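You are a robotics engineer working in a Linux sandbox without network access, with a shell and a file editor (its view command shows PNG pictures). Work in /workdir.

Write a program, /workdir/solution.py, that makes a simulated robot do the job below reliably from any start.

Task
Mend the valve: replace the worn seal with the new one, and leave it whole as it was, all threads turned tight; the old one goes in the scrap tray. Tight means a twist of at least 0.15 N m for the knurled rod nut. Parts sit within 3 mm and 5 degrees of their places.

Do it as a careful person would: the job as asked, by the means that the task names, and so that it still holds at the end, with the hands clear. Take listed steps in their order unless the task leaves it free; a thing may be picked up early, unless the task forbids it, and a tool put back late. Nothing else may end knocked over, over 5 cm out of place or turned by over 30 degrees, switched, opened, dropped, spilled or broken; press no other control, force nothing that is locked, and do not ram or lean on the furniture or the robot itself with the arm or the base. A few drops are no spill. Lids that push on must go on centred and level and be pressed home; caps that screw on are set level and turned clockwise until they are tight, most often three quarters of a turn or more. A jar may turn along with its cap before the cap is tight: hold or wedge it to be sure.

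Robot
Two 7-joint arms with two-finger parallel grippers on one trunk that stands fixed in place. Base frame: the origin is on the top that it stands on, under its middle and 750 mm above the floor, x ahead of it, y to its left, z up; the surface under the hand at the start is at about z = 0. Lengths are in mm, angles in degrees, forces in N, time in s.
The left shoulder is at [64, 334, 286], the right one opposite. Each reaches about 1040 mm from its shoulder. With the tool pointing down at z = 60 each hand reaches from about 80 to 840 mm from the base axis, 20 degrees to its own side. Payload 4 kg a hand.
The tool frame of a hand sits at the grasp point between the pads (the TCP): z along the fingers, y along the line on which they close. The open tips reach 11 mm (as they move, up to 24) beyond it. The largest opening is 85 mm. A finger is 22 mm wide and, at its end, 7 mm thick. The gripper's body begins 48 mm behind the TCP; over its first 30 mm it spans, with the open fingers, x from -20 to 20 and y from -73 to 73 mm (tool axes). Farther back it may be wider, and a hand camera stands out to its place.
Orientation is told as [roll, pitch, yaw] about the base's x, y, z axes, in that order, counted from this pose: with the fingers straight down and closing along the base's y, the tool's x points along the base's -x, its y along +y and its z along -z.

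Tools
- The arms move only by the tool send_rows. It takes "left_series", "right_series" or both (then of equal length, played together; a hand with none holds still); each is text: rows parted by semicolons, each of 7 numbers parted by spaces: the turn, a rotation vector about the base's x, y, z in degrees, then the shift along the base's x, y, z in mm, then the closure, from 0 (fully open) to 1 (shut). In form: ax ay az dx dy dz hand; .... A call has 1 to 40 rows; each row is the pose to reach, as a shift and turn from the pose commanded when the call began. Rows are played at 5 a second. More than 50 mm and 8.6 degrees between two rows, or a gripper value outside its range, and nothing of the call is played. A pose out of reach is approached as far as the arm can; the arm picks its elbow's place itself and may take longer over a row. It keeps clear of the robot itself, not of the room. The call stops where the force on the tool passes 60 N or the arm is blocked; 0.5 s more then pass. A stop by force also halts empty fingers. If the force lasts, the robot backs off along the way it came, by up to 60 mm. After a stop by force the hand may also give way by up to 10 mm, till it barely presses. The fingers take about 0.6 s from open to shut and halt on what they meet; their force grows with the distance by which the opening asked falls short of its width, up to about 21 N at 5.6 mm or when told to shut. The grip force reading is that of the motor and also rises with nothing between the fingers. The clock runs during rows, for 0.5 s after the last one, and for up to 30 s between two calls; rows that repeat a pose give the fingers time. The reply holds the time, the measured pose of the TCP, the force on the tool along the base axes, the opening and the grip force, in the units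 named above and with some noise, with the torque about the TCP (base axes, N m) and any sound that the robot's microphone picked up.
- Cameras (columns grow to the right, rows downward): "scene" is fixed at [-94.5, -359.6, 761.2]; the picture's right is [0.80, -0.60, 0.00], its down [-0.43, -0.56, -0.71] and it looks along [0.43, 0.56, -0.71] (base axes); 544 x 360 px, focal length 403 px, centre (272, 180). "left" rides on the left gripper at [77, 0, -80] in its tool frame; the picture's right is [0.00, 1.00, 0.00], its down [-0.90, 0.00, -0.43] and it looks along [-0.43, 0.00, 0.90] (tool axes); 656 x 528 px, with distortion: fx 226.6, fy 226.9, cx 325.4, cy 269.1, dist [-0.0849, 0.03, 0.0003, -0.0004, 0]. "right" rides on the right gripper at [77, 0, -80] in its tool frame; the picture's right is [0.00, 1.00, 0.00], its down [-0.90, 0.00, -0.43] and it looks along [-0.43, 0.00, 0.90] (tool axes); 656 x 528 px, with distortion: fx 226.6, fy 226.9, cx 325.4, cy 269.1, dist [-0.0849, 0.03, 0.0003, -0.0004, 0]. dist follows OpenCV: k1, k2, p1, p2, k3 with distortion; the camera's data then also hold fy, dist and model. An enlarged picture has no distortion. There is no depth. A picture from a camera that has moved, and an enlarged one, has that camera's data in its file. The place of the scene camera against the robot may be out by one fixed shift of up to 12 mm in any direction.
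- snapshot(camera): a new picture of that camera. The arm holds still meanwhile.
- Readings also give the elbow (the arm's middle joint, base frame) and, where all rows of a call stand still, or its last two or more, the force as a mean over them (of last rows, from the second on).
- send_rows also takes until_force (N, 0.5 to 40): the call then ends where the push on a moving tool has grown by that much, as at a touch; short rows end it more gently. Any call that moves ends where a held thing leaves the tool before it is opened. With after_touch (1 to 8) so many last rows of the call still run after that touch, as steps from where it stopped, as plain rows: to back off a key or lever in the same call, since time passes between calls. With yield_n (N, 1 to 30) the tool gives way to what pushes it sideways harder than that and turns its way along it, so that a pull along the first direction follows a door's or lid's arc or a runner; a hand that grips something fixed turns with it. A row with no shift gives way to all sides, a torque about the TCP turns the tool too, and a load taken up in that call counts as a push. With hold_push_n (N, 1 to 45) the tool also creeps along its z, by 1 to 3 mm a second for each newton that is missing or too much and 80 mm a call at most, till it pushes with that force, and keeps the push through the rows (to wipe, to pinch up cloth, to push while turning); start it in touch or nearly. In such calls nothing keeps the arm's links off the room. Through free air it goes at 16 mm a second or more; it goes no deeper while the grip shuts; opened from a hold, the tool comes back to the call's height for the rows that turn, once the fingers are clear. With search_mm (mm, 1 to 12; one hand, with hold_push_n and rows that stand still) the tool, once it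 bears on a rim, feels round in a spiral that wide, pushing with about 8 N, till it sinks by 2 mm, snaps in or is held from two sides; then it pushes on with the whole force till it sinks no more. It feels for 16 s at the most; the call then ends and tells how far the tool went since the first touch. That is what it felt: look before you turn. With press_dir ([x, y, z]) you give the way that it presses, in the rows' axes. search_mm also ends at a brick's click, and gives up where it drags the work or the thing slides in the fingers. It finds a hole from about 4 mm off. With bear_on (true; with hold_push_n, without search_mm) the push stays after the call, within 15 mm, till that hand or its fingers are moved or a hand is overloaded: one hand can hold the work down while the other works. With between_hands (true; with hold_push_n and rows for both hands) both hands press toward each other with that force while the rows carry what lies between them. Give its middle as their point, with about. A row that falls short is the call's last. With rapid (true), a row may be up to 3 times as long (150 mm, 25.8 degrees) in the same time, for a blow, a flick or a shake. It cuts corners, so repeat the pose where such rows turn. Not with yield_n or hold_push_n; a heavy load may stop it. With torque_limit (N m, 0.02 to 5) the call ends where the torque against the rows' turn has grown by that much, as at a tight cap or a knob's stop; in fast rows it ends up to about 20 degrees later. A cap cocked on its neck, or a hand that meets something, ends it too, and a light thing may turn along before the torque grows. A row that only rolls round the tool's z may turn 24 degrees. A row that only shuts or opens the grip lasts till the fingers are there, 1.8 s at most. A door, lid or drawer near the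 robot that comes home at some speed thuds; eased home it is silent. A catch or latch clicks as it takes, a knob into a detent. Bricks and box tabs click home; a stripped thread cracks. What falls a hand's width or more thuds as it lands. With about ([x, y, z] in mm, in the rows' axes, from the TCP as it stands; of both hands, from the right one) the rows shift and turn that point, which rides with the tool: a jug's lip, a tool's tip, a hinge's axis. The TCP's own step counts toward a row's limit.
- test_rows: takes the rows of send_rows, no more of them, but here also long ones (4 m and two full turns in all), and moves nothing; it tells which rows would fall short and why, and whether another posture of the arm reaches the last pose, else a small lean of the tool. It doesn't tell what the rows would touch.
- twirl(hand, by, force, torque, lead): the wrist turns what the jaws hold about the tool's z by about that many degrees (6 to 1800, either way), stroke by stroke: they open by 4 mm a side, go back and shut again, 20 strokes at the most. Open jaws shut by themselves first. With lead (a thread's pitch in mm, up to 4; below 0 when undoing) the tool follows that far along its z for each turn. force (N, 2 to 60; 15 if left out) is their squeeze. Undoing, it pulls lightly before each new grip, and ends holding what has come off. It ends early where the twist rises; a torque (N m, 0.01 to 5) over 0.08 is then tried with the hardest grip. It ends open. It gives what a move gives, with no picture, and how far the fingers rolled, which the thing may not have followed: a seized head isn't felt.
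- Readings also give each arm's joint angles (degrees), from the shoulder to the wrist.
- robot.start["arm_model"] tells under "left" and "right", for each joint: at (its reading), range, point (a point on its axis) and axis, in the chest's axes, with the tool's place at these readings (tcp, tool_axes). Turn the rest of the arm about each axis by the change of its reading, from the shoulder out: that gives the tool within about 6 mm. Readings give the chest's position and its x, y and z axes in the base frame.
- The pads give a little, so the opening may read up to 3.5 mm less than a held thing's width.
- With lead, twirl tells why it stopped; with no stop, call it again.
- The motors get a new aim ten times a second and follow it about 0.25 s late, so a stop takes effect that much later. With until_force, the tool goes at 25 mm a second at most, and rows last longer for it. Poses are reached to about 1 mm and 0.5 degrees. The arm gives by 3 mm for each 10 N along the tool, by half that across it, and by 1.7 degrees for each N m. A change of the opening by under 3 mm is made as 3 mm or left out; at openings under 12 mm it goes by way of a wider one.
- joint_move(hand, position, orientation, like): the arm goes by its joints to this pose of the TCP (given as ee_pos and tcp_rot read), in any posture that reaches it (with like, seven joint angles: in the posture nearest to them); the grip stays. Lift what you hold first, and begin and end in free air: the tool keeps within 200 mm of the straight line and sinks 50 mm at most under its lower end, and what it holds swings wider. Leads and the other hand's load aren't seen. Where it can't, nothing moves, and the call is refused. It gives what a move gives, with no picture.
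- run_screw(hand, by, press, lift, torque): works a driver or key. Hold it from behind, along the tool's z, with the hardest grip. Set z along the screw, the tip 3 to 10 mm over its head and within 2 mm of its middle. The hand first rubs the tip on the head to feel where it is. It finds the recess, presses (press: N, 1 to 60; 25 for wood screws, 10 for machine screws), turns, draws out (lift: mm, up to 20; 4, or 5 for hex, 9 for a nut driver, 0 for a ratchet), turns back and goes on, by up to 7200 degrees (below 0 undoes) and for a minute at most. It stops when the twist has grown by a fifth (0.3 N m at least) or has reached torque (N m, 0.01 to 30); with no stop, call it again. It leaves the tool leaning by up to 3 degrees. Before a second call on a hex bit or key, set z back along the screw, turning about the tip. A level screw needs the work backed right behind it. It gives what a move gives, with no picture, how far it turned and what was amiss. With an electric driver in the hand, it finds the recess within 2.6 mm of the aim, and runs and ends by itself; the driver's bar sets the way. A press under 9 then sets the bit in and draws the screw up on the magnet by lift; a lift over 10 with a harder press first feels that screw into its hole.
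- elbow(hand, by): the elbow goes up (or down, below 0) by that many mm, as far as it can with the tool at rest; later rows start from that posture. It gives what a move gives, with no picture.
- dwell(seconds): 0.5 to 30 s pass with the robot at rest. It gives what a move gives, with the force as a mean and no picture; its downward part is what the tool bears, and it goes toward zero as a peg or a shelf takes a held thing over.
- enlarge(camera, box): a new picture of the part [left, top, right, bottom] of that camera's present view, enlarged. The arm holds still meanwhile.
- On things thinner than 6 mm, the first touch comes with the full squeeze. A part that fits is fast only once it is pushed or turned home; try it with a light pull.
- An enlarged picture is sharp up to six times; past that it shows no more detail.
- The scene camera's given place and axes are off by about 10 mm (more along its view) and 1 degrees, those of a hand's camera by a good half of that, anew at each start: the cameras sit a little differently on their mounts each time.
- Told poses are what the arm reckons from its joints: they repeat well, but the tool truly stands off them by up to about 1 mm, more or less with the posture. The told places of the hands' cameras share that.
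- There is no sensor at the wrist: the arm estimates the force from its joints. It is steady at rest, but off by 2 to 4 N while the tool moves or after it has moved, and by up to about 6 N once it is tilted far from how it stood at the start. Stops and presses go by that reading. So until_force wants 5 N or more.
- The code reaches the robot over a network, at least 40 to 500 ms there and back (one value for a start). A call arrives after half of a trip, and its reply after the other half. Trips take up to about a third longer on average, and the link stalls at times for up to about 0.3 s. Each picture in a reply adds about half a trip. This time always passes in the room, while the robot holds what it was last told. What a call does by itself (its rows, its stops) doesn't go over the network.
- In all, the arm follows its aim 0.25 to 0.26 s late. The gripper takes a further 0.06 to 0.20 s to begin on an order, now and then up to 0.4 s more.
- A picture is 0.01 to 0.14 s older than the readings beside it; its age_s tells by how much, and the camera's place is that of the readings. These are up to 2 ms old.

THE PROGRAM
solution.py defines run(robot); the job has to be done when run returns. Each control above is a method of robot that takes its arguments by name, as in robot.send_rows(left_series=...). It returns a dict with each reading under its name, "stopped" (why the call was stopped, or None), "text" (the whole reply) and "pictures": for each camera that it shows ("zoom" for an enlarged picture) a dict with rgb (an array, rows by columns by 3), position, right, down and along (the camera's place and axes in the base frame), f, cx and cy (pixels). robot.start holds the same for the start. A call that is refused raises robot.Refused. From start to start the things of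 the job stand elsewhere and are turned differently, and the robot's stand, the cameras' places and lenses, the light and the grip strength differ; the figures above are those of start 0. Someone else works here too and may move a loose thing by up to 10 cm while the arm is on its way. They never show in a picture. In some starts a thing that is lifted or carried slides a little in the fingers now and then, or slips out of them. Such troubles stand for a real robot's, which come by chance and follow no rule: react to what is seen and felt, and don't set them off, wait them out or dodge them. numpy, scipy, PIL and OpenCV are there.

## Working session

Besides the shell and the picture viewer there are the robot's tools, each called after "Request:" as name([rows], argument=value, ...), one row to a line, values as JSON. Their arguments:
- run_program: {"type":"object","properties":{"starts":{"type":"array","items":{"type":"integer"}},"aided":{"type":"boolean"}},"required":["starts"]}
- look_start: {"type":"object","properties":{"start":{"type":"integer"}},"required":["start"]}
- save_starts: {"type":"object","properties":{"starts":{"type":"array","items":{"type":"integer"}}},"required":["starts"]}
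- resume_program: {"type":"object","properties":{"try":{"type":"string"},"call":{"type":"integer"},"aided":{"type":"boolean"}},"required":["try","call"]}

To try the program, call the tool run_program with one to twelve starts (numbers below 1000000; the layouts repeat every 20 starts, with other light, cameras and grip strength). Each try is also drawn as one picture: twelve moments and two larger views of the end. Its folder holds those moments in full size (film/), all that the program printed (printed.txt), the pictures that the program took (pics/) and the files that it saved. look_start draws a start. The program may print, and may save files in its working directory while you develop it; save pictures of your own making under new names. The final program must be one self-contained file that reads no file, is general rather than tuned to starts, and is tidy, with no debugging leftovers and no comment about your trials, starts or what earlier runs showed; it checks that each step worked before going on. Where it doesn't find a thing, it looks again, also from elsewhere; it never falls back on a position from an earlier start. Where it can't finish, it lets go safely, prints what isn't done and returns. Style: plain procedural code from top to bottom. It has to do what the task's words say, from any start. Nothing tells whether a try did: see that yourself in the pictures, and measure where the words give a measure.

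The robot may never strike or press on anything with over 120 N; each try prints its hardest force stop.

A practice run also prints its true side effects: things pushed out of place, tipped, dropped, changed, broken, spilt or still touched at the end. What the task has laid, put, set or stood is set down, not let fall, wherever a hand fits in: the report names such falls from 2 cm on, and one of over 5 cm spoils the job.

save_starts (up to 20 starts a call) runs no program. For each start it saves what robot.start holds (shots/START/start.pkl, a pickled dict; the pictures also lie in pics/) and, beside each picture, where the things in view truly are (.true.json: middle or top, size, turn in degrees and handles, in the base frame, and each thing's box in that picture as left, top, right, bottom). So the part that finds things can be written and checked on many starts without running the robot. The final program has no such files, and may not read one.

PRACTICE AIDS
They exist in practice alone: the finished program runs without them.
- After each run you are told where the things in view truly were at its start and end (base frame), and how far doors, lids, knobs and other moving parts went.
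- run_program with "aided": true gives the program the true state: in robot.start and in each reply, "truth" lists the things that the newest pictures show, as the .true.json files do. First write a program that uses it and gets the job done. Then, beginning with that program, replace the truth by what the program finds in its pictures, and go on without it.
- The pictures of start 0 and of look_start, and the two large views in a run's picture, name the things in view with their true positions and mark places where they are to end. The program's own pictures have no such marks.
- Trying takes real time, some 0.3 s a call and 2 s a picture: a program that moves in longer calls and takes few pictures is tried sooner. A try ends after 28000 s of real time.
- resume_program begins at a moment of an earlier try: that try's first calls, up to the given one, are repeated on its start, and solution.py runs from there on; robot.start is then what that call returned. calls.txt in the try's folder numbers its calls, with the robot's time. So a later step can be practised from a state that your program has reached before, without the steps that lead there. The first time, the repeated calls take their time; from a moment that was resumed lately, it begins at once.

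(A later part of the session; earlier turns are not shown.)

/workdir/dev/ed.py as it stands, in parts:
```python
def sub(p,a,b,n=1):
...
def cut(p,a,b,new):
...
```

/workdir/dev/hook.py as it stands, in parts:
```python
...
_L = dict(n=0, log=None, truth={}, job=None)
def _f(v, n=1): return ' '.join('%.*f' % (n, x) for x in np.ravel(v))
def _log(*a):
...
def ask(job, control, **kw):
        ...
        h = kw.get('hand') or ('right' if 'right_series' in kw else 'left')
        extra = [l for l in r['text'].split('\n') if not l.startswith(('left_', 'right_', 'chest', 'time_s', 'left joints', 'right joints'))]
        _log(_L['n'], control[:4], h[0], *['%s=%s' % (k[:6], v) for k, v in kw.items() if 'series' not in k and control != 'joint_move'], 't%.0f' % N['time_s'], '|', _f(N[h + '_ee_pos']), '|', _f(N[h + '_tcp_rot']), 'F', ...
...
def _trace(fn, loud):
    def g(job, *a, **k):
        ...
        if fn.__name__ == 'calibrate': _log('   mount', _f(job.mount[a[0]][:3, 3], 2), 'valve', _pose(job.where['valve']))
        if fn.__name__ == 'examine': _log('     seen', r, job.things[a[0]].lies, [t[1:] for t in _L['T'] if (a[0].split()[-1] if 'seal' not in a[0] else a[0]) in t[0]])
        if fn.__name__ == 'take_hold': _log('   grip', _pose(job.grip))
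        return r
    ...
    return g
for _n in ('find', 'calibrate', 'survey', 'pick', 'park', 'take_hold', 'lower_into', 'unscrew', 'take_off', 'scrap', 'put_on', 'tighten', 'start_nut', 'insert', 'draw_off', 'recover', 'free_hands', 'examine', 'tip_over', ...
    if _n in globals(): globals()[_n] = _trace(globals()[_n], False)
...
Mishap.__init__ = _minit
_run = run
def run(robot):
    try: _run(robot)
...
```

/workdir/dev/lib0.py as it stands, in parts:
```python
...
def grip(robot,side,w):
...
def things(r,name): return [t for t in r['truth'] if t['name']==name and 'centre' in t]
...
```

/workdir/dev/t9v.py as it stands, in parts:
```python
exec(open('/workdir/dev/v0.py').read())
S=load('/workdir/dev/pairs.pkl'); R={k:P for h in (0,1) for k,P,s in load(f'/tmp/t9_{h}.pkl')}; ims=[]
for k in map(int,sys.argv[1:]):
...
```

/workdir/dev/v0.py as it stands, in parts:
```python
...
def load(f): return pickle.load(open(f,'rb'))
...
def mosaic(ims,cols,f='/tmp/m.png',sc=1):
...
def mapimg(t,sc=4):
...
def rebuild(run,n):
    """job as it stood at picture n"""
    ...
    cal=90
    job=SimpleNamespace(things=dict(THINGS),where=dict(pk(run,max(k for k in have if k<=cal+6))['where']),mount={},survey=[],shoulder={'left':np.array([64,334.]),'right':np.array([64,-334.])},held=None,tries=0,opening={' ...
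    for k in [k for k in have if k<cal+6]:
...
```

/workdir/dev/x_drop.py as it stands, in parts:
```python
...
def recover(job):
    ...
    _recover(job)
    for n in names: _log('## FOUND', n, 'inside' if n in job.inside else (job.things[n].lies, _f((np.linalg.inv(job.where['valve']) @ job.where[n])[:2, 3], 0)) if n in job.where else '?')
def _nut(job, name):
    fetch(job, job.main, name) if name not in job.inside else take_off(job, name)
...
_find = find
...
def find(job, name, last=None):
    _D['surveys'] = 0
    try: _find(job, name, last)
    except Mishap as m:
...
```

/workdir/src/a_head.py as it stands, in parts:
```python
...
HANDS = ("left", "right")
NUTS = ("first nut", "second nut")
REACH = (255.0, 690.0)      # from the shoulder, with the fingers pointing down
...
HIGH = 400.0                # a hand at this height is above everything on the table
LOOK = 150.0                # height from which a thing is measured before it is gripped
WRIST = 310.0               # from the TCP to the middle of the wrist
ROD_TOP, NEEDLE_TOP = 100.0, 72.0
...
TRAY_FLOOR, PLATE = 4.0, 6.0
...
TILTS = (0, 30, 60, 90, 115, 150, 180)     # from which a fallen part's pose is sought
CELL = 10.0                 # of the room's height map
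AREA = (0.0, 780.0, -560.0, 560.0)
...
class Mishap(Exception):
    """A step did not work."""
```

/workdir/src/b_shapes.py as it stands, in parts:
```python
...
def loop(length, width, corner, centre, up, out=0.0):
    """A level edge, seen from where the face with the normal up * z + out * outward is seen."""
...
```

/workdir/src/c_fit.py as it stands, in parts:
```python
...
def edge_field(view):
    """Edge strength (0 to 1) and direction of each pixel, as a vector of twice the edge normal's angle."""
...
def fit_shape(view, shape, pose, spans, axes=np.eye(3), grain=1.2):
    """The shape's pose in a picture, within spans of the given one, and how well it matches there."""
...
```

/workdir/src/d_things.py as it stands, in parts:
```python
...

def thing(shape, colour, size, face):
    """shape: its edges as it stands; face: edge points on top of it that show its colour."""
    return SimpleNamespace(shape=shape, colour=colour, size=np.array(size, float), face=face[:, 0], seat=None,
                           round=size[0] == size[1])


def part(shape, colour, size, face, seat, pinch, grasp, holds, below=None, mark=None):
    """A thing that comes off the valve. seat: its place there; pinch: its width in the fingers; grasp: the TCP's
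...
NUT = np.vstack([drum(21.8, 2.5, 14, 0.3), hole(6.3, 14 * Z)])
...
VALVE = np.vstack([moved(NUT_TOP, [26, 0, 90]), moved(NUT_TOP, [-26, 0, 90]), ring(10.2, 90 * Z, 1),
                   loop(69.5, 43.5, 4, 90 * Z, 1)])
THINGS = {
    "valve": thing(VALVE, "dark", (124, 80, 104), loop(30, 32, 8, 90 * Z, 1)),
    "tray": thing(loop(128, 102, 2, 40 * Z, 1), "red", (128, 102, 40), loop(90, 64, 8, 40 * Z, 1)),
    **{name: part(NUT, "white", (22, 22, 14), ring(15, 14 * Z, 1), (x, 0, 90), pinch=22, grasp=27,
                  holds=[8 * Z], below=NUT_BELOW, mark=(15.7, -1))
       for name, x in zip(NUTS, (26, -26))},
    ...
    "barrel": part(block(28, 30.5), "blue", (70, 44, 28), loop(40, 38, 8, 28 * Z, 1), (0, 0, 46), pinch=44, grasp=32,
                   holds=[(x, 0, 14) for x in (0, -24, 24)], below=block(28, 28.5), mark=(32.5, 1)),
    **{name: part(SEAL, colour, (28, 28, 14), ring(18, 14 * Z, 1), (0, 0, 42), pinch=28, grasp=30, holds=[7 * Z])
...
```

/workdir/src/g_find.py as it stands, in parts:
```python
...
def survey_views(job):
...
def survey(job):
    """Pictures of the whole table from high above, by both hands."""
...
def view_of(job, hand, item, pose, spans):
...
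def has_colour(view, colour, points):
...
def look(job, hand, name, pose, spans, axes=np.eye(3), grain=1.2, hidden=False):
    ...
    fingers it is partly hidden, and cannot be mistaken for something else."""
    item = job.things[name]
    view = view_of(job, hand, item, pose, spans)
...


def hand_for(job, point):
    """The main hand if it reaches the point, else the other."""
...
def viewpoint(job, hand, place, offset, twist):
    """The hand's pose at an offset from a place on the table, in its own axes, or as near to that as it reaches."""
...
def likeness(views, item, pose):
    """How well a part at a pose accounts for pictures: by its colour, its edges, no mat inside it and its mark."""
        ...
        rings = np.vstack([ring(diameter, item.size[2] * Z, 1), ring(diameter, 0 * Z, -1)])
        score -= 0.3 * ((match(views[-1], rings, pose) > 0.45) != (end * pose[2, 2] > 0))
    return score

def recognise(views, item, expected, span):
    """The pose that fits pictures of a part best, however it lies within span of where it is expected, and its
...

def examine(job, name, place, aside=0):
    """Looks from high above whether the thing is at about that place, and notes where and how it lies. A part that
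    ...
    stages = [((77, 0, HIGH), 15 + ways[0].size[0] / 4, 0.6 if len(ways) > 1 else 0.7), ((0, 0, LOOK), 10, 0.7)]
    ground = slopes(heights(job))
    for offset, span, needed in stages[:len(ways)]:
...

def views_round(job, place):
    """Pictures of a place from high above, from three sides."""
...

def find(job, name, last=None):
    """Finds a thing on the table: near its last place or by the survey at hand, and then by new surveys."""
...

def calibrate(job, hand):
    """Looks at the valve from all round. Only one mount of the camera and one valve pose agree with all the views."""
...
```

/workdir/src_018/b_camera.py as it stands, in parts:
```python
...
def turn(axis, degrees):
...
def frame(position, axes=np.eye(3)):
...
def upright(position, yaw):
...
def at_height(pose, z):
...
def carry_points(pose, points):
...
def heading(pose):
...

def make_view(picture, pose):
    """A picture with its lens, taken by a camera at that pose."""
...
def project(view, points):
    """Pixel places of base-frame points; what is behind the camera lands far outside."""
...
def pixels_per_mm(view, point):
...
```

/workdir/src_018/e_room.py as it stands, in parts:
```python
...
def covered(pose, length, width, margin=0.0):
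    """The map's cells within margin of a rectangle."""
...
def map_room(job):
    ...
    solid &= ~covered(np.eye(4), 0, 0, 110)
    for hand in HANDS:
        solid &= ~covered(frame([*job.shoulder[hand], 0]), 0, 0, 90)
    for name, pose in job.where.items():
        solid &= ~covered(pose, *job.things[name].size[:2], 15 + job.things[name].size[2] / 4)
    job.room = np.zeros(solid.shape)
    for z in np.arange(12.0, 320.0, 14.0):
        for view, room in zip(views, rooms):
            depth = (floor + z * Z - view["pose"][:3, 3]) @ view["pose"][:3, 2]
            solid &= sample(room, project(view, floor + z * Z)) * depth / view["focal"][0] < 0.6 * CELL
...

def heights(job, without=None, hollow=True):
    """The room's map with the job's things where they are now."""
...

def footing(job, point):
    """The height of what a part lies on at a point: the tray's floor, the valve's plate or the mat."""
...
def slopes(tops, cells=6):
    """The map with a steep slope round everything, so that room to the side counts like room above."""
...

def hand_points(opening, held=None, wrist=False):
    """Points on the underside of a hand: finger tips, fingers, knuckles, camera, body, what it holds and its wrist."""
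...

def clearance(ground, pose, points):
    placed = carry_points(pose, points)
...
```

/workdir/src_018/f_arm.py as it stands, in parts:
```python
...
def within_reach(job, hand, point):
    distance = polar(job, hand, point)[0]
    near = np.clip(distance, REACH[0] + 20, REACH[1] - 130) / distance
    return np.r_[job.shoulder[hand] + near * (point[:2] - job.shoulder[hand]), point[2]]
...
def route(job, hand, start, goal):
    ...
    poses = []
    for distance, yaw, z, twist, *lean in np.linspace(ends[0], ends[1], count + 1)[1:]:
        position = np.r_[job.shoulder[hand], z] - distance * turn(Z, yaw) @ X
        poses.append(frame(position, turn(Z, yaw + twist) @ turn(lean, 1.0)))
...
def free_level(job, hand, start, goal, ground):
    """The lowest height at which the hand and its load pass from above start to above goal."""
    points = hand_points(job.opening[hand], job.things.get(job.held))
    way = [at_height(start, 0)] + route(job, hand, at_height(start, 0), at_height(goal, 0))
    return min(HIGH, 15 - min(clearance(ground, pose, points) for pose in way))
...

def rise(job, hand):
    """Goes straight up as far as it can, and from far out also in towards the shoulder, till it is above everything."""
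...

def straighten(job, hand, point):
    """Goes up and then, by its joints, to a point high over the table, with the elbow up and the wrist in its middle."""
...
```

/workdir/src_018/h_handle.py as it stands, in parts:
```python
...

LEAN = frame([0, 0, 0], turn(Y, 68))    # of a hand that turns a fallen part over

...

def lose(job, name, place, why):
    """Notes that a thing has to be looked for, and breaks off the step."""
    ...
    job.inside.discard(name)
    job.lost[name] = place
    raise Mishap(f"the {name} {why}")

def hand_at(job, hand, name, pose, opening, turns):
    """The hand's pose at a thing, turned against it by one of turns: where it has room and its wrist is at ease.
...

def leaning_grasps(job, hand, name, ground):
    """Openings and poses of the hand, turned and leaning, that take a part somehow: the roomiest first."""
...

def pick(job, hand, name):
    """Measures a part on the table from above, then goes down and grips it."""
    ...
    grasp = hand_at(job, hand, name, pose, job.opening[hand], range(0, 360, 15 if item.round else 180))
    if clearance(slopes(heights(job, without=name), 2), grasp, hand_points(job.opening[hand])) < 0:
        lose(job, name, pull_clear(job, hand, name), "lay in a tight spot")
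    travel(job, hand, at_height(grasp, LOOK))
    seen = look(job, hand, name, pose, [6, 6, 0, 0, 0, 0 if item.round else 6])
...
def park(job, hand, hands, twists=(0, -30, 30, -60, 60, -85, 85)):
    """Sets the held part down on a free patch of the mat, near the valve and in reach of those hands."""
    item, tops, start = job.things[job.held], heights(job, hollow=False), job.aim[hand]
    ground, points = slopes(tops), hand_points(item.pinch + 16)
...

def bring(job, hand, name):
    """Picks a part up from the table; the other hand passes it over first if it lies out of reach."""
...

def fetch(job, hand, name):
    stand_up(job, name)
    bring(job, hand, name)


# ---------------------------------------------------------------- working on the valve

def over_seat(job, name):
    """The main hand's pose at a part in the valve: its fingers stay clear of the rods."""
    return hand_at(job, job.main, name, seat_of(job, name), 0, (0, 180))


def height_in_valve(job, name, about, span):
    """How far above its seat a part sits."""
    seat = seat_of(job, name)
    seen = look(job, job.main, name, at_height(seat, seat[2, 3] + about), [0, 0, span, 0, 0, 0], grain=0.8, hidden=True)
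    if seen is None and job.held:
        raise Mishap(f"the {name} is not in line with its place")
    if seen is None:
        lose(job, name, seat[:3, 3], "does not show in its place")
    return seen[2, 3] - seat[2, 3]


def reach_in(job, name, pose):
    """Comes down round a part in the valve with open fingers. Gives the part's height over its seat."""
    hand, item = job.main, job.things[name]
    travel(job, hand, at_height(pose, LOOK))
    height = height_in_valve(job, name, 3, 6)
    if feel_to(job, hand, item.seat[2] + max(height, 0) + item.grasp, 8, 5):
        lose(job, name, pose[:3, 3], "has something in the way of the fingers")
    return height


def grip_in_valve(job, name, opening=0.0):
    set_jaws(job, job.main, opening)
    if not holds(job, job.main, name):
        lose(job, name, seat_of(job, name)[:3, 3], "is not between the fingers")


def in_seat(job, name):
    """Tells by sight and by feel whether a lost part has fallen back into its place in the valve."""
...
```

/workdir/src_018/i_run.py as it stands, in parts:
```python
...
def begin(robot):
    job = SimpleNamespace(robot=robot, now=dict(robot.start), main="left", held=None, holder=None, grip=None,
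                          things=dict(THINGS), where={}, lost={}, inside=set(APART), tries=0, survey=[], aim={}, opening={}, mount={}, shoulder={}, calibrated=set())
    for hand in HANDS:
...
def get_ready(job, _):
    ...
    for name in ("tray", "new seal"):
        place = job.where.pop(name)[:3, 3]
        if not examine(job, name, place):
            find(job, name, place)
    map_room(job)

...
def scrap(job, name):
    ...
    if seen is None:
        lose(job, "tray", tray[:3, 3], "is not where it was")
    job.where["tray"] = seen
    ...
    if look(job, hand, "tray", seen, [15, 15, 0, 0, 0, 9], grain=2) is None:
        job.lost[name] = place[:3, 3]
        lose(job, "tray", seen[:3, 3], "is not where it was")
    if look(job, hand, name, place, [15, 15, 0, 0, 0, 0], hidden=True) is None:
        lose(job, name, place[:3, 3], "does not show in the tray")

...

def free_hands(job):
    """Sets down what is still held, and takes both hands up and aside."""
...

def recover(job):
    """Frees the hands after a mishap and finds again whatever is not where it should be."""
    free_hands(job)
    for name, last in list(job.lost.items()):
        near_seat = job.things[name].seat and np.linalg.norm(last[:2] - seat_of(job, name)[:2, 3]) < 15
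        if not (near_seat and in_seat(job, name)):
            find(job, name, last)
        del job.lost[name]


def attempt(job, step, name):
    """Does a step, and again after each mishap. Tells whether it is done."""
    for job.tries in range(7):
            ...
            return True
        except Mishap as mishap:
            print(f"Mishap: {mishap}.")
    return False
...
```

```bash
cd /workdir && python3 - <<'E'
exec(open('dev/ed.py').read())
sub('src/d_things.py','mark=(32.5, 1)','mark=(32.8, 1)')
sub('src/g_find.py','rings, pose) > 0.45)','rings, pose) > 0.27)')
# ---- room
cut('src/e_room.py','def heights','def footing','''def boxes(job, without=None):
    """The job's things as boxes that stand on the table: pose, length, width and height."""
    poses = {**job.where, **{name: seat_of(job, name) for name in job.inside if "valve" in job.where}}
    return [(at_height(pose @ frame([x, y, 0]), 0), length, width, pose[2, 3] + height)
            for name, pose in poses.items() if name != without for x, y, length, width, height in THINGS[name].boxes]


def heights(job, without=None):
    """The room's map with the job's things where they are now."""
    return np.max([job.room] + [height * covered(pose, length, width, 4) for pose, length, width, height in boxes(job, without)], 0)


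def gap(obstacles, points):
    """How far the nearest of the points is from boxes; below zero inside one."""
    outside = np.array([np.abs((points - pose[:3, 3]) @ pose[:3, :3]) - [length / 2, width / 2, height]
                        for pose, length, width, height in obstacles])
    return (np.linalg.norm(outside.clip(0), axis=-1) + outside.max(-1).clip(None, 0)).min()


def seat_of(job, name):
    return job.where["valve"] @ frame(THINGS[name].seat)


''')
cut('src/e_room.py','def hand_points','def clearance','''def hand_points(opening):
    """Points on the underside of a hand: finger tips, fingers, knuckles, camera, body and wrist."""
    half = opening / 2
    fingers = [[x, side * y, z] for side in (-1, 1) for x in (-11, -4, 4, 11)
               for y, z in ((half, -24), (half + 7, -24), (half + 10, -12), (half + 22, 0), (half + 26, 12))]
    layers = [(-20, 20, 73, 25), (-105, -40, 25, 58), (-45, 45, 45, 80)] + [(-55, 55, 60, z) for z in range(120, 381, 40)]
    return np.array(fingers + [[x, y, z] for near, far, half, z in layers
                               for x in np.linspace(near, far, 6) for y in np.linspace(-half, half, 9)])


def laden_points(job, hand):
    """The points of a hand as it is now, and of what it holds."""
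    points = hand_points(job.now[hand + "_gripper_width"])
    return np.vstack([points, carry_points(job.grip, THINGS[job.held].solid[::7, 0])]) if job.held else points


''')
sub('src/e_room.py','job.things','THINGS',0)
sub('src/d_things.py','''def thing(shape, colour, size, face):
    """shape: its edges as it stands; face: edge points on top of it that show its colour."""
    return SimpleNamespace(shape=shape, colour=colour, size=np.array(size, float), face=face[:, 0], seat=None,
                           round=size[0] == size[1])''','''def thing(shape, colour, size, face, boxes=None):
    """shape: its edges as it stands; face: edge points on top of it that show its colour; boxes: the room that it
    takes, each as x, y, length, width and height."""
    return SimpleNamespace(shape=shape, colour=colour, size=np.array(size, float), face=face[:, 0], seat=None,
                           round=size[0] == size[1], boxes=boxes or [(0, 0, *size)])''')
cut('src/d_things.py','    "valve": thing','    **{name: part(NUT','''    "valve": thing(VALVE, "dark", (124, 80, 104), loop(30, 32, 8, 90 * Z, 1),
                   [(0, 0, 124, 80, PLATE), (0, 0, 90, 40, 30), (0, 0, 14, 84, 42), (0, 0, 72, 44, 46),
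                    (0, 0, 7, 7, NEEDLE_TOP), (26, 0, 7, 7, ROD_TOP), (-26, 0, 7, 7, ROD_TOP)]),
    "tray": thing(loop(128, 102, 2, 40 * Z, 1), "red", (128, 102, 40), loop(90, 64, 8, 40 * Z, 1),
                  [(0, 0, 128, 102, TRAY_FLOOR), (61, 0, 6, 102, 40), (-61, 0, 6, 102, 40),
                   (0, 48, 128, 6, 40), (0, -48, 128, 6, 40)]),
''')
# ---- arm
sub('src/f_arm.py','    points = hand_points(job.opening[hand], job.things.get(job.held))\n','    points = laden_points(job, hand)\n')
cut('src/f_arm.py','def rise','def straighten','''def can_follow(job, hand, poses):
    """Tells whether the arm can go through these poses from where it is."""
    way = [pose for start, goal in zip([job.aim[hand], *poses], poses) for pose in route(job, hand, start, goal)]
    way = way[::-(len(way) // 40 + 1)][::-1]
    return "every row is in reach" in ask(job, "test_rows", **series(job, hand, way))["text"]


def rise(job, hand):
    """Goes straight up as far as it can and then, if need be, to where it can point down from above everything."""
    start = job.aim[hand]
    leaning = start[2, 2] < 0.99
    glide(job, hand, raised(job, hand, start, max(start[2, 3], 200) if leaning else HIGH))
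    if leaning or job.aim[hand][2, 3] < HIGH - 10:
        nearer = within_reach(job, hand, np.r_[start[:2, 3], HIGH])
        glide(job, hand, hand_pose(job, hand, nearer, twist_of(job, hand, start)))


''')
s=open('src/f_arm.py').read()
open('src/f_arm.py','w').write(s.rstrip('\n')+'''


def clear_hands(job):
    for hand in HANDS:
        rise(job, hand)
    for hand in HANDS:
        stand_aside(job, hand)
''')
# ---- find
sub('src/g_find.py','job.things','THINGS',0)
cut('src/g_find.py','def examine','def views_round','''def blank_out(job, view, name):
    """Wipes the edges of the other parts of the same colour, whose places are known, out of a picture."""
    for other, item in THINGS.items():
        if other != name and item.colour == THINGS[name].colour and item.round and (other in job.where or other in job.inside):
            top = carry_points(job.where[other] if other in job.where else seat_of(job, other), item.size[2] * Z)
            radius = (item.size[0] / 2 + 1.5) * pixels_per_mm(view, top)
            cv2.circle(edge_field(view), project(view, top).astype(int).tolist(), int(radius), 0, -1)
    return view


def examine(job, name, place, aside=0):
    """Looks at a place from high above. Gives the thing's pose that fits best there, and its likeness. A part that
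    may have fallen is looked at from nearer as well."""
    hand, item = hand_for(job, place), THINGS[name]
    span = 15 + item.size[0] / 4
    travel(job, hand, viewpoint(job, hand, place, (77, 0, HIGH), aside))
    view = view_of(job, hand, item, frame(place), [span])
    if not (item.seat and name in job.lost):
        spans = [span, span, 0 if hand in job.calibrated else 8, 0, 0, 0 if item.round else 90]
        pose, quality = fit_shape(view, item.shape, frame(place), spans, grain=span / 15)
        return at_height(pose, 0), quality * has_colour(view, item.colour, carry_points(pose, item.face))

    def resting(point):
        return frame([*point[:2], max(place[2], footing(job, point))], job.lost[name][:3, :3])

    pose, score = recognise([blank_out(job, view, name)], item, resting(place), span)
    if score < 0.4:
        return pose, score
    expected, ground = resting(carry_points(pose, item.holds[0])), slopes(heights(job))
    goals = [viewpoint(job, hand, expected[:3, 3], (0, 0, LOOK + place[2]), twist + aside) for twist in (0, -90, 90)]
    goals = [at_height(goal, max(goal[2, 3], free_level(job, hand, goal, goal, ground))) for goal in goals]
    travel(job, hand, min(goals, key=lambda goal: 3 * goal[2, 3] - distance(goal @ job.mount[hand], job.where["valve"])))
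    nearer = view_of(job, hand, item, frame(expected[:3, 3]), [20])
    return recognise([view, blank_out(job, nearer, name)], item, expected, 8)


''')
cut('src/g_find.py','def find','def calibrate','''def find(job, name):
    """Gives a thing's pose. It is sought near where it was lost or by the survey at hand, and then by new surveys."""
    last, seat = job.lost[name][:3, 3] if name in job.lost else None, THINGS[name].seat
    for attempt in range(3):
        if attempt:
            survey(job)
        views = survey_views(job) if attempt or last is None else views_round(job, last)
        places = [place for place in likely_places(views, name, last)
                  if np.linalg.norm(place) > 70 and any(reaches(job, hand, place, -110) for hand in HANDS)
                  and all(np.linalg.norm(place[:2] - job.shoulder[hand]) > 60 for hand in HANDS)
                  and all(distance(frame(place), pose) > 15 for other, pose in job.where.items() if other != "tray")]
        places = places[:4 + 3 * attempt]
        if seat and name in job.lost:
            places[1:1] = carry_points(job.where["valve"], [[x, 0, seat[2] + 25] for x in (0, 26, -26)])
        best, needed = None, 0.65
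        for place in places:
            pose, score = examine(job, name, place, (0, 25, -25)[(attempt + job.tries) % 3])
            if score > needed:
                best, needed = pose, score
            if score > 0.78:
                break
        if best is not None:
            return best
    raise Mishap(f"the {name} is not to be found")


''')
sub('src/b_camera.py','def make_view','''def distance(pose, other):
    """Between two poses, as seen from above."""
    return np.linalg.norm(pose[:2, 3] - other[:2, 3])


def make_view''')
sub('src/f_arm.py','''    distance = polar(job, hand, point)[0]
    near = np.clip(distance, REACH[0] + 20, REACH[1] - 130) / distance''','''    radius = polar(job, hand, point)[0]
    near = np.clip(radius, REACH[0] + 20, REACH[1] - 130) / radius''')
sub('src/f_arm.py','for distance, yaw, z, twist','for radius, yaw, z, twist')
sub('src/f_arm.py','- distance * turn(Z, yaw) @ X','- radius * turn(Z, yaw) @ X')
# ---- handle
H='src/h_handle.py'
sub(H,'job.things','THINGS',0)
cut(H,'LEAN = frame','def lose','')
cut(H,'def lose','def hand_at','''def lose(job, name, pose, why):
    """Notes that a thing has to be looked for near a pose, and breaks off the step."""
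    job.where.pop(name, None)
    job.inside.discard(name)
    job.lost[name] = pose
    raise Mishap(f"the {name} {why}")


''')
sub(H,'''    if THINGS[name].lies == "on its side":
        return poses[0]
''','')
cut(H,'def leaning_grasps','def pick','')
sub(H,'''    if clearance(slopes(heights(job, without=name), 2), grasp, hand_points(job.opening[hand])) < 0:
        lose(job, name, pull_clear(job, hand, name), "lay in a tight spot")
''','')
for v in ('pose','seen','seat','place'): 
    s=open(H).read(); open(H,'w').write(s.replace(f'lose(job, name, {v}[:3, 3], ',f'lose(job, name, {v}, '))
sub(H,'lose(job, name, seat_of(job, name)[:3, 3], ','lose(job, name, seat_of(job, name), ')
sub(H,'lose(job, name, pose, "has something in the way of the fingers")','lose(job, name, seat_of(job, name), "has something in the way of the fingers")')
sub(H,'heights(job, hollow=False)','heights(job)')
cut(H,'def bring','# ---------------------------------------------------------------- working on the valve','''def fetch(job, hand, name):
    """Picks a part up from the table; the other hand passes it over first if it lies out of reach."""
    if not reaches(job, hand, job.where[name][:3, 3]):
        helper = hand_for(job, job.where[name][:3, 3])
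        pick(job, helper, name)
        park(job, helper, HANDS)
    pick(job, hand, name)


# ---------------------------------------------------------------- parts that have fallen

def righting_lean(item, grip):
    """The hand's lean about its y that brings a held part nearest to upright, and the tilt that is then left."""
    leans = np.radians(np.arange(-30, 69, 2))
    up = grip[2, 2] * np.cos(leans) - grip[0, 2] * np.sin(leans)
    tilts = np.arccos((np.abs(up) if item.either_way else up).clip(-1, 1))
    best = np.argmin(tilts + 0.3 * np.abs(leans))
    return np.degrees([leans[best], tilts[best]])


def grasps(job, name, pose, spread):
    """Ways to take a part however it lies, the best first: hand, opening and the hand's pose. A good one has room,
    meets the part squarely and can bring it upright. spread shuffles them, so that a failed one is not repeated."""
    item, obstacles, ground, ranked = THINGS[name], boxes(job), slopes(job.room, 2), []
    solid = carry_points(pose, item.solid[::3, 0])
    for yaw, lean, hold, depth in itertools.product(range(0, 360, 6), LEANS, range(len(item.holds)), (17, 21)):
        axes, point = turn(Z, yaw) @ turn(Y, lean), carry_points(pose, item.holds[hold])
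        across = np.abs(axes[:, 1] @ pose[:3, :3])
        skew = min(across[2], np.hypot(*across[:2])) if item.round else np.linalg.norm(np.sort(across)[:2])
        local = (solid - point) @ axes
        back = max(depth, local[:, 2].max() - 15)
        sides = local[(np.abs(local[:, 0]) < 15) & (local[:, 2] > back - 26), 1]
        if skew > 0.6 or len(sides) < 10 or np.ptp(sides) > 77:
            continue
        opening = np.ptp(sides) + 8
        grasp, points = frame(point + axes @ [-3, (sides.min() + sides.max()) / 2, back], axes), hand_points(opening)
        grasp[2, 3] += max(0, footing(job, point) + 2 - carry_points(grasp, points)[:, 2].min())
        room = min(gap(obstacles, carry_points(grasp, points)), clearance(ground, grasp, points), 8)
        tilt = righting_lean(item, np.linalg.inv(grasp) @ pose)[1]
        cost = 20 * skew + tilt / 10 + abs(lean) / 15 + 3 * (hold > 0) + depth / 3 - room - min(room, 0)
        for hand in HANDS:
            twist = abs(twist_of(job, hand, grasp))
            if twist < 165 and reaches(job, hand, carry_points(grasp, WRIST * Z), -10):
                ranked.append((cost + twist / 60 + (hand != job.main) + job.chance.normal(0, spread), hand, opening, grasp))
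    return [way[1:] for way in sorted(ranked, key=lambda way: way[0])]


def take_up(job, name, pose, spread):
    """Grips a part however it lies. Tells whether the fingers have closed on it."""
    clear_hands(job)
    for hand, opening, grasp in grasps(job, name, pose, spread)[:200:5]:
        if can_follow(job, hand, [raised(job, hand, grasp, HIGH), grasp]):
            break
    else:
        raise Mishap(f"the {name} lies out of reach")
    set_jaws(job, hand, opening)
    travel(job, hand, at_height(grasp, grasp[2, 3] + 50))
    feel_to(job, hand, grasp[2, 3], 8, 4)
    set_jaws(job, hand, 0)
    if max(5, opening - 22) < job.now[hand + "_gripper_width"] < opening - 2:
        job.held, job.holder, job.grip = name, hand, np.linalg.inv(measured(job, hand)) @ pose


def open_places(job, hand, lean):
    """Poses at which the leaning hand lets its load touch the mat, with room for both and for the forearm."""
    tops, points = heights(job), laden_points(job, hand)
    ground, level = slopes(tops, 2), -carry_points(lean, points)[:, 2].min()
    for room in (45, 25):
        for place in free_places(tops, THINGS[job.held].size.max() / 2 + room, job.where["valve"][:3, 3])[job.tries::3]:
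            for twist in (-60, 60, -30, 30, -90, 90, 0) * int(reaches(job, hand, place, 40)):
                goal = hand_pose(job, hand, place + level * Z, twist) @ lean
                wrist = carry_points(goal, WRIST * Z)
                forearm = np.linspace(wrist - 60 * Z, [*job.shoulder[hand], 750], 12)[:6]
                if reaches(job, hand, wrist, 10) and min(clearance(ground, goal, points), clearance(ground, np.eye(4), forearm)) > 15:
                    yield goal


def lay_down(job, hand):
    """Lifts the held part, however it sits in the fingers, and sets it down in the open as nearly upright as can be."""
    start, lean = job.aim[hand], frame([0, 0, 0], turn(Y, righting_lean(THINGS[job.held], job.grip)[0]))
    level = max(start[2, 3], free_level(job, hand, start, start, slopes(heights(job), 2)))
    if feel_to(job, hand, raised(job, hand, start, min(level, 200))[2, 3], 25, 4) if level > start[2, 3] else False:
        return
    for goal in itertools.islice(open_places(job, hand, lean), 0, 100, 5):
        above = at_height(goal, max(job.aim[hand][2, 3], goal[2, 3] + 48))
        if can_follow(job, hand, [above, goal]):
            break
    else:
        raise Mishap(f"there is no room to set the {job.held} down")
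    travel(job, hand, at_height(goal, goal[2, 3] + 48))
    feel_to(job, hand, goal[2, 3] + 12, 8, 5) or feel_to(job, hand, goal[2, 3] - 3, 7, 2)


def free_hands(job):
    """Sets down what is still held, and takes both hands up and aside."""
    if job.held:
        hand = job.holder
        set_jaws(job, hand, 0)
        if job.now[hand + "_gripper_width"] > 5:
            lay_down(job, hand)
        job.lost[job.held], job.held = measured(job, hand) @ job.grip, None
    for hand in HANDS:
        if job.aim[hand][2, 3] < LOOK - 10 or job.opening[hand] == 0:
            set_jaws(job, hand, min(85, job.now[hand + "_gripper_width"] + 10))
    clear_hands(job)


def put_right(job, name):
    """Finds a lost part. Till it stands upright with room round it, it is taken up and set down in the open."""
    item = THINGS[name]
    for moves in range(8):
        pose = job.lost[name] = find(job, name)
        place = carry_points(pose, item.holds[0])
        standing = upright([*place[:2], footing(job, place)], heading(pose))
        if pose[2, 2] > np.cos(np.radians(10)) and abs(pose[2, 3] - standing[2, 3]) < 5:
            hand = hand_for(job, place)
            grasp = hand_at(job, hand, name, standing, item.pinch + 16, range(0, 360, 15 if item.round else 180))
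            roomy = clearance(slopes(heights(job)), grasp, hand_points(item.pinch + 16)) > 3
            if moves or (roomy and standing[2, 3] == 0 and reaches(job, hand, place)):
                job.where[name] = standing
                return
        take_up(job, name, pose, min(2.0, 0.5 * (moves // 2 + job.tries - 1)))
        free_hands(job)
    raise Mishap(f"the {name} does not stay upright")


''')
sub('src/a_head.py','CELL = 10.0','LEANS = (-30, -15, 0, 20, 40, 60)          # of a hand that takes a fallen part; above zero its camera rises\nCELL = 10.0')
# ---- run
R='src/i_run.py'
sub(R,'job.things','THINGS',0)
sub(R,'''                          things=dict(THINGS), where={}, lost={}, inside=set(APART), tries=0, survey=[], aim={}, opening={}, mount={}, shoulder={}, calibrated=set())''','''                          where={}, lost={}, inside=set(APART), tries=0, chance=np.random.default_rng(0), survey=[],
                          aim={}, opening={}, mount={}, shoulder={}, calibrated=set())''')
sub(R,'''    for hand in HANDS:
        rise(job, hand)
    for hand in HANDS:
        stand_aside(job, hand)
    survey(job)
    for name in ("valve", "tray", "new seal"):
        find(job, name)
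''','''    clear_hands(job)
    survey(job)
    for name in ("valve", "tray", "new seal"):
        job.where[name] = find(job, name)
''')
sub(R,'''        place = job.where.pop(name)[:3, 3]
        if not examine(job, name, place):
            find(job, name, place)
''','''        pose, quality = examine(job, name, job.where[name][:3, 3])
        if quality < 0.7:
            raise Mishap(f"the {name} is not where it was")
        job.where[name] = pose
''')
sub(R,'lose(job, "tray", tray[:3, 3], ','lose(job, "tray", tray, ')
sub(R,'lose(job, "tray", seen[:3, 3], ','lose(job, "tray", seen, ')
sub(R,'job.lost[name] = place[:3, 3]','job.lost[name] = place')
sub(R,'lose(job, name, place[:3, 3], ','lose(job, name, place, ')
cut(R,'def free_hands','def attempt','''def recover(job):
    """Frees the hands after a mishap and finds again whatever is not where it should be."""
    free_hands(job)
    for name in sorted(job.lost, key=lambda name: name != "tray"):
        if name == "tray":
            job.where[name] = find(job, name)
        elif not (distance(job.lost[name], seat_of(job, name)) < 15 and in_seat(job, name)):
            put_right(job, name)
        del job.lost[name]


''')
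E
./build.sh; grep -n "job.things\|\.lies\|FALLEN\|\.middle\|lacks" src/*.py
```

```text
1335 lines
```

```bash
cd /workdir && python3 - <<'E'
exec(open('dev/ed.py').read())
H='src/h_handle.py'
cut(H,'    level = max(start[2, 3], free_level(job, hand, start, start, slopes(heights(job), 2)))','    for goal in itertools.islice(open_places','''    level = raised(job, hand, start, min(200, free_level(job, hand, start, start, slopes(heights(job), 2))))[2, 3]
    if level > start[2, 3] and feel_to(job, hand, level, 25, 4):
        return
''')
sub(H,'"""Grips a part however it lies. Tells whether the fingers have closed on it."""','"""Grips a part however it lies. It counts as held if the fingers close on about its width."""')
sub(H,'''    feel_to(job, hand, goal[2, 3] + 12, 8, 5) or feel_to(job, hand, goal[2, 3] - 3, 7, 2)
''','''    if not feel_to(job, hand, goal[2, 3] + 12, 8, 5):
        feel_to(job, hand, goal[2, 3] - 3, 7, 2)
''')
cut('src/g_find.py','def blank_out','def examine','''def blank_out(job, view, name):
    """Wipes the edges of look-alikes whose places are known out of a picture."""
    for other, pose in {**{nut: seat_of(job, nut) for nut in NUTS if nut in job.inside}, **job.where}.items():
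        item = THINGS[other]
        if item.round and item.colour == THINGS[name].colour:
            top = carry_points(pose, item.size[2] * Z)
            radius = (item.size[0] / 2 + 1.5) * pixels_per_mm(view, top)
            cv2.circle(edge_field(view), project(view, top).astype(int).tolist(), int(radius), 0, -1)
    return view


''')
sub('src/i_run.py','        except Mishap as mishap:\n            print(f"Mishap','        except FAILURES as mishap:\n            print(f"Mishap')
sub('src/i_run.py','    except Mishap as mishap:\n        print(f"The hands','    except FAILURES as mishap:\n        print(f"The hands')
sub('src/a_head.py','    """A step did not work."""\n','    """A step did not work."""\n\n\nFAILURES = (Mishap, ValueError, cv2.error)      # the latter two come of pictures that show nothing to fit\n')
# dev
K='dev/hook.py'
sub(K,"""        if fn.__name__ == 'examine': _log('     seen', r, job.things[a[0]].lies, [t[1:] for t in _L['T'] if (a[0].split()[-1] if 'seal' not in a[0] else a[0]) in t[0]])
""","""        if fn.__name__ == 'examine': _log('     seen at', _f(a[1], 0), ':', _f(carry_points(r[0], THINGS[a[0]].size[2] / 2 * Z), 0), 'tilt %.0f s%.2f' % (np.degrees(np.arccos(np.clip(r[0][2, 2], -1, 1))), r[1]), [(_f(t[1], 0), round(t[3])) for t in _L['T'] if (a[0].split()[-1] if 'seal' not in a[0] else a[0]) in t[0]])
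        if fn.__name__ == 'find' and a[0] in job.lost: _log('## SEEN', a[0], _f(carry_points(np.linalg.inv(job.where['valve']) @ r, THINGS[a[0]].size[2] / 2 * Z), 0), 't%.0f' % np.degrees(np.arccos(np.clip(r[2, 2], -1, 1))))
        if fn.__name__ == 'take_up': _log('## TOOK', job.holder[0] if job.held else 'MISS', 'w%.0f' % job.now[_L['hand'] + '_gripper_width'], 'lean%.0f' % np.degrees(np.arcsin(-job.aim[_L['hand']][2, 0])))
""")
sub(K,"'tip_over', 'stand_up', 'in_seat', 'pull_clear')","'take_up', 'lay_down', 'in_seat', 'put_right')")
sub(K,"        extra = [l for","        _L['hand'] = h\n        extra = [l for")
sub(K,"_run = run\n","FAILURES = (Mishap,)\n_run = run\n")
D='dev/x_drop.py'
sub(D,'job.things','THINGS',0)
cut(D,"    for n in names: _log('## FOUND'","def _nut","    for n in names: _log('## FOUND', n, 'inside' if n in job.inside else 'ok' if n in job.where else '?')\n")
sub(D,'def find(job, name, last=None):','def find(job, name):')
sub(D,'try: _find(job, name, last)','try: return _find(job, name)')
E
cat > dev/drops.sh <<'E'
#!/bin/bash
# compact story of the drops in a run
awk '{ if ($1 ~ /^[0-9]+$/) n=$1 }
/^## DROP/ {sub(/^## DROP/,""); sub(/ base.*/,""); printf "\n[%d]%s:", n, $0}
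/^## FOUND/ {printf " =%s", $NF}
/^## SEEN/ {printf " S(%s %s %s %s)", $(NF-3), $(NF-2), $(NF-1), $NF}
/^## TOOK/ {printf " T%d(%s %s %s)", n, $3, $4, $5}
/^## UNFOUND/ {printf " UNFOUND@%d", n}
/^## FAILED/ {printf " **FAILED@%d**", n}
/^Traceback/ {printf " TRACEBACK@%d", n}
/^!! MISHAP/ && !/forced drop|not to be found/ {s=$0; sub(/^!! MISHAP (the )?/,"",s); sub(/(first|second) nut |stopped in row/,"",s); if (s!=last) printf " !%d:%s", n, substr(s,1,46); else printf " !"; last=s}
END {print ""}' /workdir/runs/$1/log.txt
E
cat >> dev/v0.py <<'E'
E
python3 - <<'E'
exec(open('/workdir/dev/ed.py').read())
sub('dev/v0.py',"job=SimpleNamespace(things=dict(THINGS),where=","job=SimpleNamespace(inside=set(),lost={},main='left',chance=np.random.default_rng(0),now={'left_gripper_width':30,'right_gripper_width':30},where=")
E
cat > /tmp/a.py <<'E'
exec(open('/workdir/dev/v0.py').read())
S=load('dev/pairs.pkl'); R={k:P for h in (0,1) for k,P,s in load(f'/tmp/t9_{h}.pkl')}
for k in (45,48,87,95,92,96,140,64,41,143,142,47,85):
    s=S[k]; job=rebuild(s[0],s[2]); name=s[3]; job.where.pop(name,None)
    order=list(TOGETHER); job.inside=set(order[:order.index(name)]) if name!='first nut' else set(order[:4])
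    for o in job.inside: job.where.pop(o,None)
    if name=='first nut':
        for o in NUTS:
            if o in job.where and distance(job.where[o],R[k])<10: del job.where[o]
    t0=time.process_time(); G=grasps(job,name,R[k],0); t=time.process_time()-t0
    rel=np.linalg.inv(job.where['valve'])
    print(k,name,'tilt',s[4],'rel',(rel@R[k])[:3,3].round(),len(G),'%.1fs'%t)
    for hand,op,g in G[:6:5]:
        pts=hand_points(op); job.held=name; job.grip=np.linalg.inv(g)@R[k]; b=righting_lean(THINGS[name],job.grip)
        t0=time.process_time(); P=list(itertools.islice(open_places(job,hand,frame([0,0,0],turn(Y,b[0]))),0,100,5))
        print('    ',hand,'op%.0f'%op,(rel@g)[:3,3].round(),'yaw%.0f'%heading(rel@g),'lean%.0f'%np.degrees(np.arcsin(-g[2,0])),'gap %.1f'%gap(boxes(job),carry_points(g,pts)),'b',b.round(),len(P),P[0][:3,3].round() if P else '','%.1fs'%(time.process_time()-t0)); job.held=None
E
python3 /tmp/a.py
```

```text
45 first nut tilt 0 rel [ 22. -19.  90.] 1198 1.0s
     left op30 [ 20. -22. 119.] yaw48 lean-0 gap 5.1 b [0. 1.] 20 [140. -30.  29.] 0.0s
     left op30 [ 20. -21. 119.] yaw42 lean-0 gap 4.7 b [0. 1.] 20 [140. -30.  29.] 0.0s
48 piston tilt 5 rel [-3. -3. 76.] 2404 1.9s
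     left op21 [ -4.  -1. 116.] yaw0 lean-0 gap 8.9 b [-2.  4.] 20 [350.  20.  41.] 0.0s
     right op21 [  1.  -0. 116.] yaw-162 lean-0 gap 8.1 b [2. 3.] 20 [350.  20.  41.] 0.0s
87 cover tilt 0 rel [ 6. -1. 99.] 1862 1.8s
     left op52 [  9.  -0. 124.] yaw-174 lean-0 gap 13.8 b [0. 0.] 20 [280. -60.  25.] 0.0s
     left op52 [ 17.   1. 120.] yaw-174 lean-30 gap 11.5 b [-30.   0.] 20 [280. -60.  26.] 0.0s
95 piston tilt 57 rel [-0. -1. 78.] 1580 1.4s
     left op38 [  3.   6. 102.] yaw-120 lean-0 gap 0.6 b [56.  5.] 20 [  70. -120.   23.] 0.1s
     left op39 [ 2.  6. 98.] yaw-108 lean-0 gap -0.9 b [56.  6.] 20 [  70. -120.   23.] 0.1s
92 first nut tilt 156 rel [ 61. -44.   4.] 1141 1.1s
     left op30 [ 61. -45.  32.] yaw-90 lean-0 gap 0.5 b [-30.   1.] 20 [160. -60.  26.] 0.1s
     right op30 [ 61. -45.  28.] yaw-90 lean-0 gap -2.1 b [-30.   1.] 20 [190. 190.  26.] 0.1s
96 first nut tilt 162 rel [ 62. -56.  14.] 1134 1.0s
     left op30 [ 62. -53.  26.] yaw-90 lean-0 gap 1.7 b [ 68. 112.] 20 [350. 240.  22.] 0.1s
     right op30 [ 62. -53.  26.] yaw-96 lean-0 gap -0.5 b [ 68. 112.] 20 [  0. 180.  22.] 0.3s
140 first nut tilt 69 rel [32. 62.  8.] 976 0.8s
     left op30 [35. 73. 28.] yaw-102 lean-0 gap 17.3 b [68.  3.] 20 [310.  60.  19.] 0.1s
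     left op31 [35. 73. 28.] yaw-108 lean-0 gap 15.2 b [68.  6.] 20 [310.  60.  19.] 0.1s
64 barrel tilt 8 rel [ 56. -78.   4.] 1785 1.6s
     left op79 [ 58. -81.  35.] yaw132 lean-0 gap 11.1 b [2. 2.] 20 [ 120. -110.   32.] 0.0s
     left op80 [ 58. -82.  39.] yaw126 lean-0 gap 8.3 b [2. 2.] 20 [ 120. -110.   36.] 0.0s
41 barrel tilt 175 rel [ 60. -68.  33.] 1910 1.6s
     left op54 [ 62. -69.  36.] yaw138 lean-0 gap 11.7 b [ 68. 117.] 20 [370. 390.  48.] 0.0s
     right op54 [ 62. -69.  36.] yaw138 lean-0 gap 11.7 b [ 68. 117.] 20 [ 20. 160.  48.] 0.1s
143 barrel tilt 90 rel [-122. -138.   22.] 2856 2.6s
     right op78 [-102. -146.   38.] yaw159 lean-15 gap 6.5 b [68.  7.] 1 [ 380. -300.   26.] 0.1s
     left op78 [-106. -144.   39.] yaw159 lean-0 gap 6.2 b [68. 22.] 20 [ 470. -150.   30.] 0.3s
142 piston tilt 115 rel [-158.  163.   17.] 1538 1.5s
     left op42 [-166.  174.   31.] yaw0 lean-15 gap 49.8 b [68. 91.] 20 [370. 260.  24.] 0.1s
     left op41 [-167.  174.   35.] yaw0 lean-15 gap 53.0 b [68. 91.] 20 [370. 260.  26.] 0.1s
47 first nut tilt 90 rel [75. 92. 30.] 884 0.9s
     right op30 [89. 97. 46.] yaw-162 lean-15 gap 40.4 b [68.  8.] 20 [340. 160.  19.] 0.2s
     right op31 [85. 96. 47.] yaw-156 lean-0 gap 41.5 b [68. 24.] 20 [340. 160.  20.] 0.2s
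85 first nut tilt 90 rel [-128.  142.   11.] 935 0.9s
     left op30 [-124.  142.   32.] yaw-174 lean20 gap 77.6 b [68. 42.] 20 [340. 200.  22.] 0.1s
     left op30 [-131.  141.   29.] yaw-174 lean40 gap 87.7 b [68. 62.] 20 [340. 200.  23.] 0.1s
```

```bash
cd /workdir && cat > /tmp/a.py <<'E'
exec(open('/workdir/dev/v0.py').read())
S=load('dev/pairs.pkl'); R={k:P for h in (0,1) for k,P,s in load(f'/tmp/t9_{h}.pkl')}; ims=[]
for k in (142,85,143):
    s=S[k]; job=rebuild(s[0],s[2]); name=s[3]; job.where.pop(name,None); P=R[k]
    print(k,P[:3,3].round(),P[:3,2].round(2),{o:p[:2,3].round().tolist() for o,p in job.where.items()})
    im=mapimg(heights(job)).copy(); cv2.circle(im,(int((AREA[3]-P[1,3])/CELL*4+2),int((AREA[1]-P[0,3])/CELL*4+2)),5,(255,255,255),1); ims.append(im)
    G=grasps(job,name,P,0); ground=slopes(job.room,2)
    for hand,op,g in G[:60:10]:
        pts=hand_points(op)
        print('    ',hand,'op%.0f'%op,'yaw%.0f'%heading(g),'tw%.0f'%twist_of(job,hand,g),'lean%.0f'%np.degrees(np.arcsin(-g[2,0])),'gap %.1f %.1f'%(gap(boxes(job),carry_points(g,pts)),clearance(ground,g,pts)),righting_lean(THINGS[name],np.linalg.inv(g)@P).round())
mosaic(ims,3)
E
python3 /tmp/a.py
```

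```text
142 [403. 230.  17.] [ 0.91  0.03 -0.42] {'valve': [240.0, 72.0], 'tray': [241.0, -117.0], 'first nut': [232.0, 154.0], 'second nut': [150.0, 0.0], 'cover': [290.0, 211.0]}
     left op42 yaw-90 tw105 lean-15 gap 49.8 97.0 [68. 91.]
     left op42 yaw90 tw-75 lean40 gap 45.1 26.8 [-30.  97.]
     left op42 yaw-96 tw99 lean-15 gap 51.0 23.3 [68. 86.]
     left op42 yaw-90 tw105 lean-30 gap 46.7 102.0 [68. 85.]
     left op42 yaw102 tw-63 lean40 gap 34.3 45.4 [  0. 115.]
     left op43 yaw-66 tw129 lean-15 gap 40.7 104.8 [-30. 109.]
85 [331. 200.  11.] [ 0.09 -1.    0.  ] {'valve': [190.0, 72.0], 'tray': [175.0, -206.0], 'new seal': [262.0, 161.0], 'second nut': [339.0, 16.0]}
     left op30 yaw96 tw-57 lean20 gap 30.5 8.1 [68. 42.]
     right op31 yaw-78 tw39 lean-15 gap 27.4 15.7 [-30.  75.]
     right op32 yaw-72 tw45 lean-15 gap 26.2 13.0 [-30.  75.]
     right op32 yaw-72 tw44 lean-15 gap 27.7 15.9 [-30.  75.]
     right op24 yaw180 tw-64 lean40 gap 25.5 25.5 [ 0. 93.]
     right op24 yaw-168 tw-52 lean40 gap 16.1 5.5 [ 0. 86.]
143 [ 392. -171.   22.] [0.91 0.41 0.  ] {'valve': [380.0, 13.0], 'tray': [582.0, 202.0], 'first nut': [421.0, -70.0], 'second nut': [300.0, -60.0], 'cover': [470.0, 109.0], 'piston': [360.0, -110.0]}
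     right op78 yaw-156 tw-2 lean-15 gap 6.5 111.6 [68.  7.]
     right op81 yaw-162 tw-8 lean-15 gap 7.2 115.5 [68.  9.]
     left op78 yaw-156 tw79 lean-15 gap 7.7 115.5 [68.  7.]
     left op78 yaw-156 tw79 lean-0 gap 6.3 115.0 [68. 22.]
     left op82 yaw-168 tw67 lean-15 gap 8.3 115.5 [68. 14.]
     right op81 yaw-162 tw-8 lean-15 gap 8.1 115.5 [68.  9.]
```

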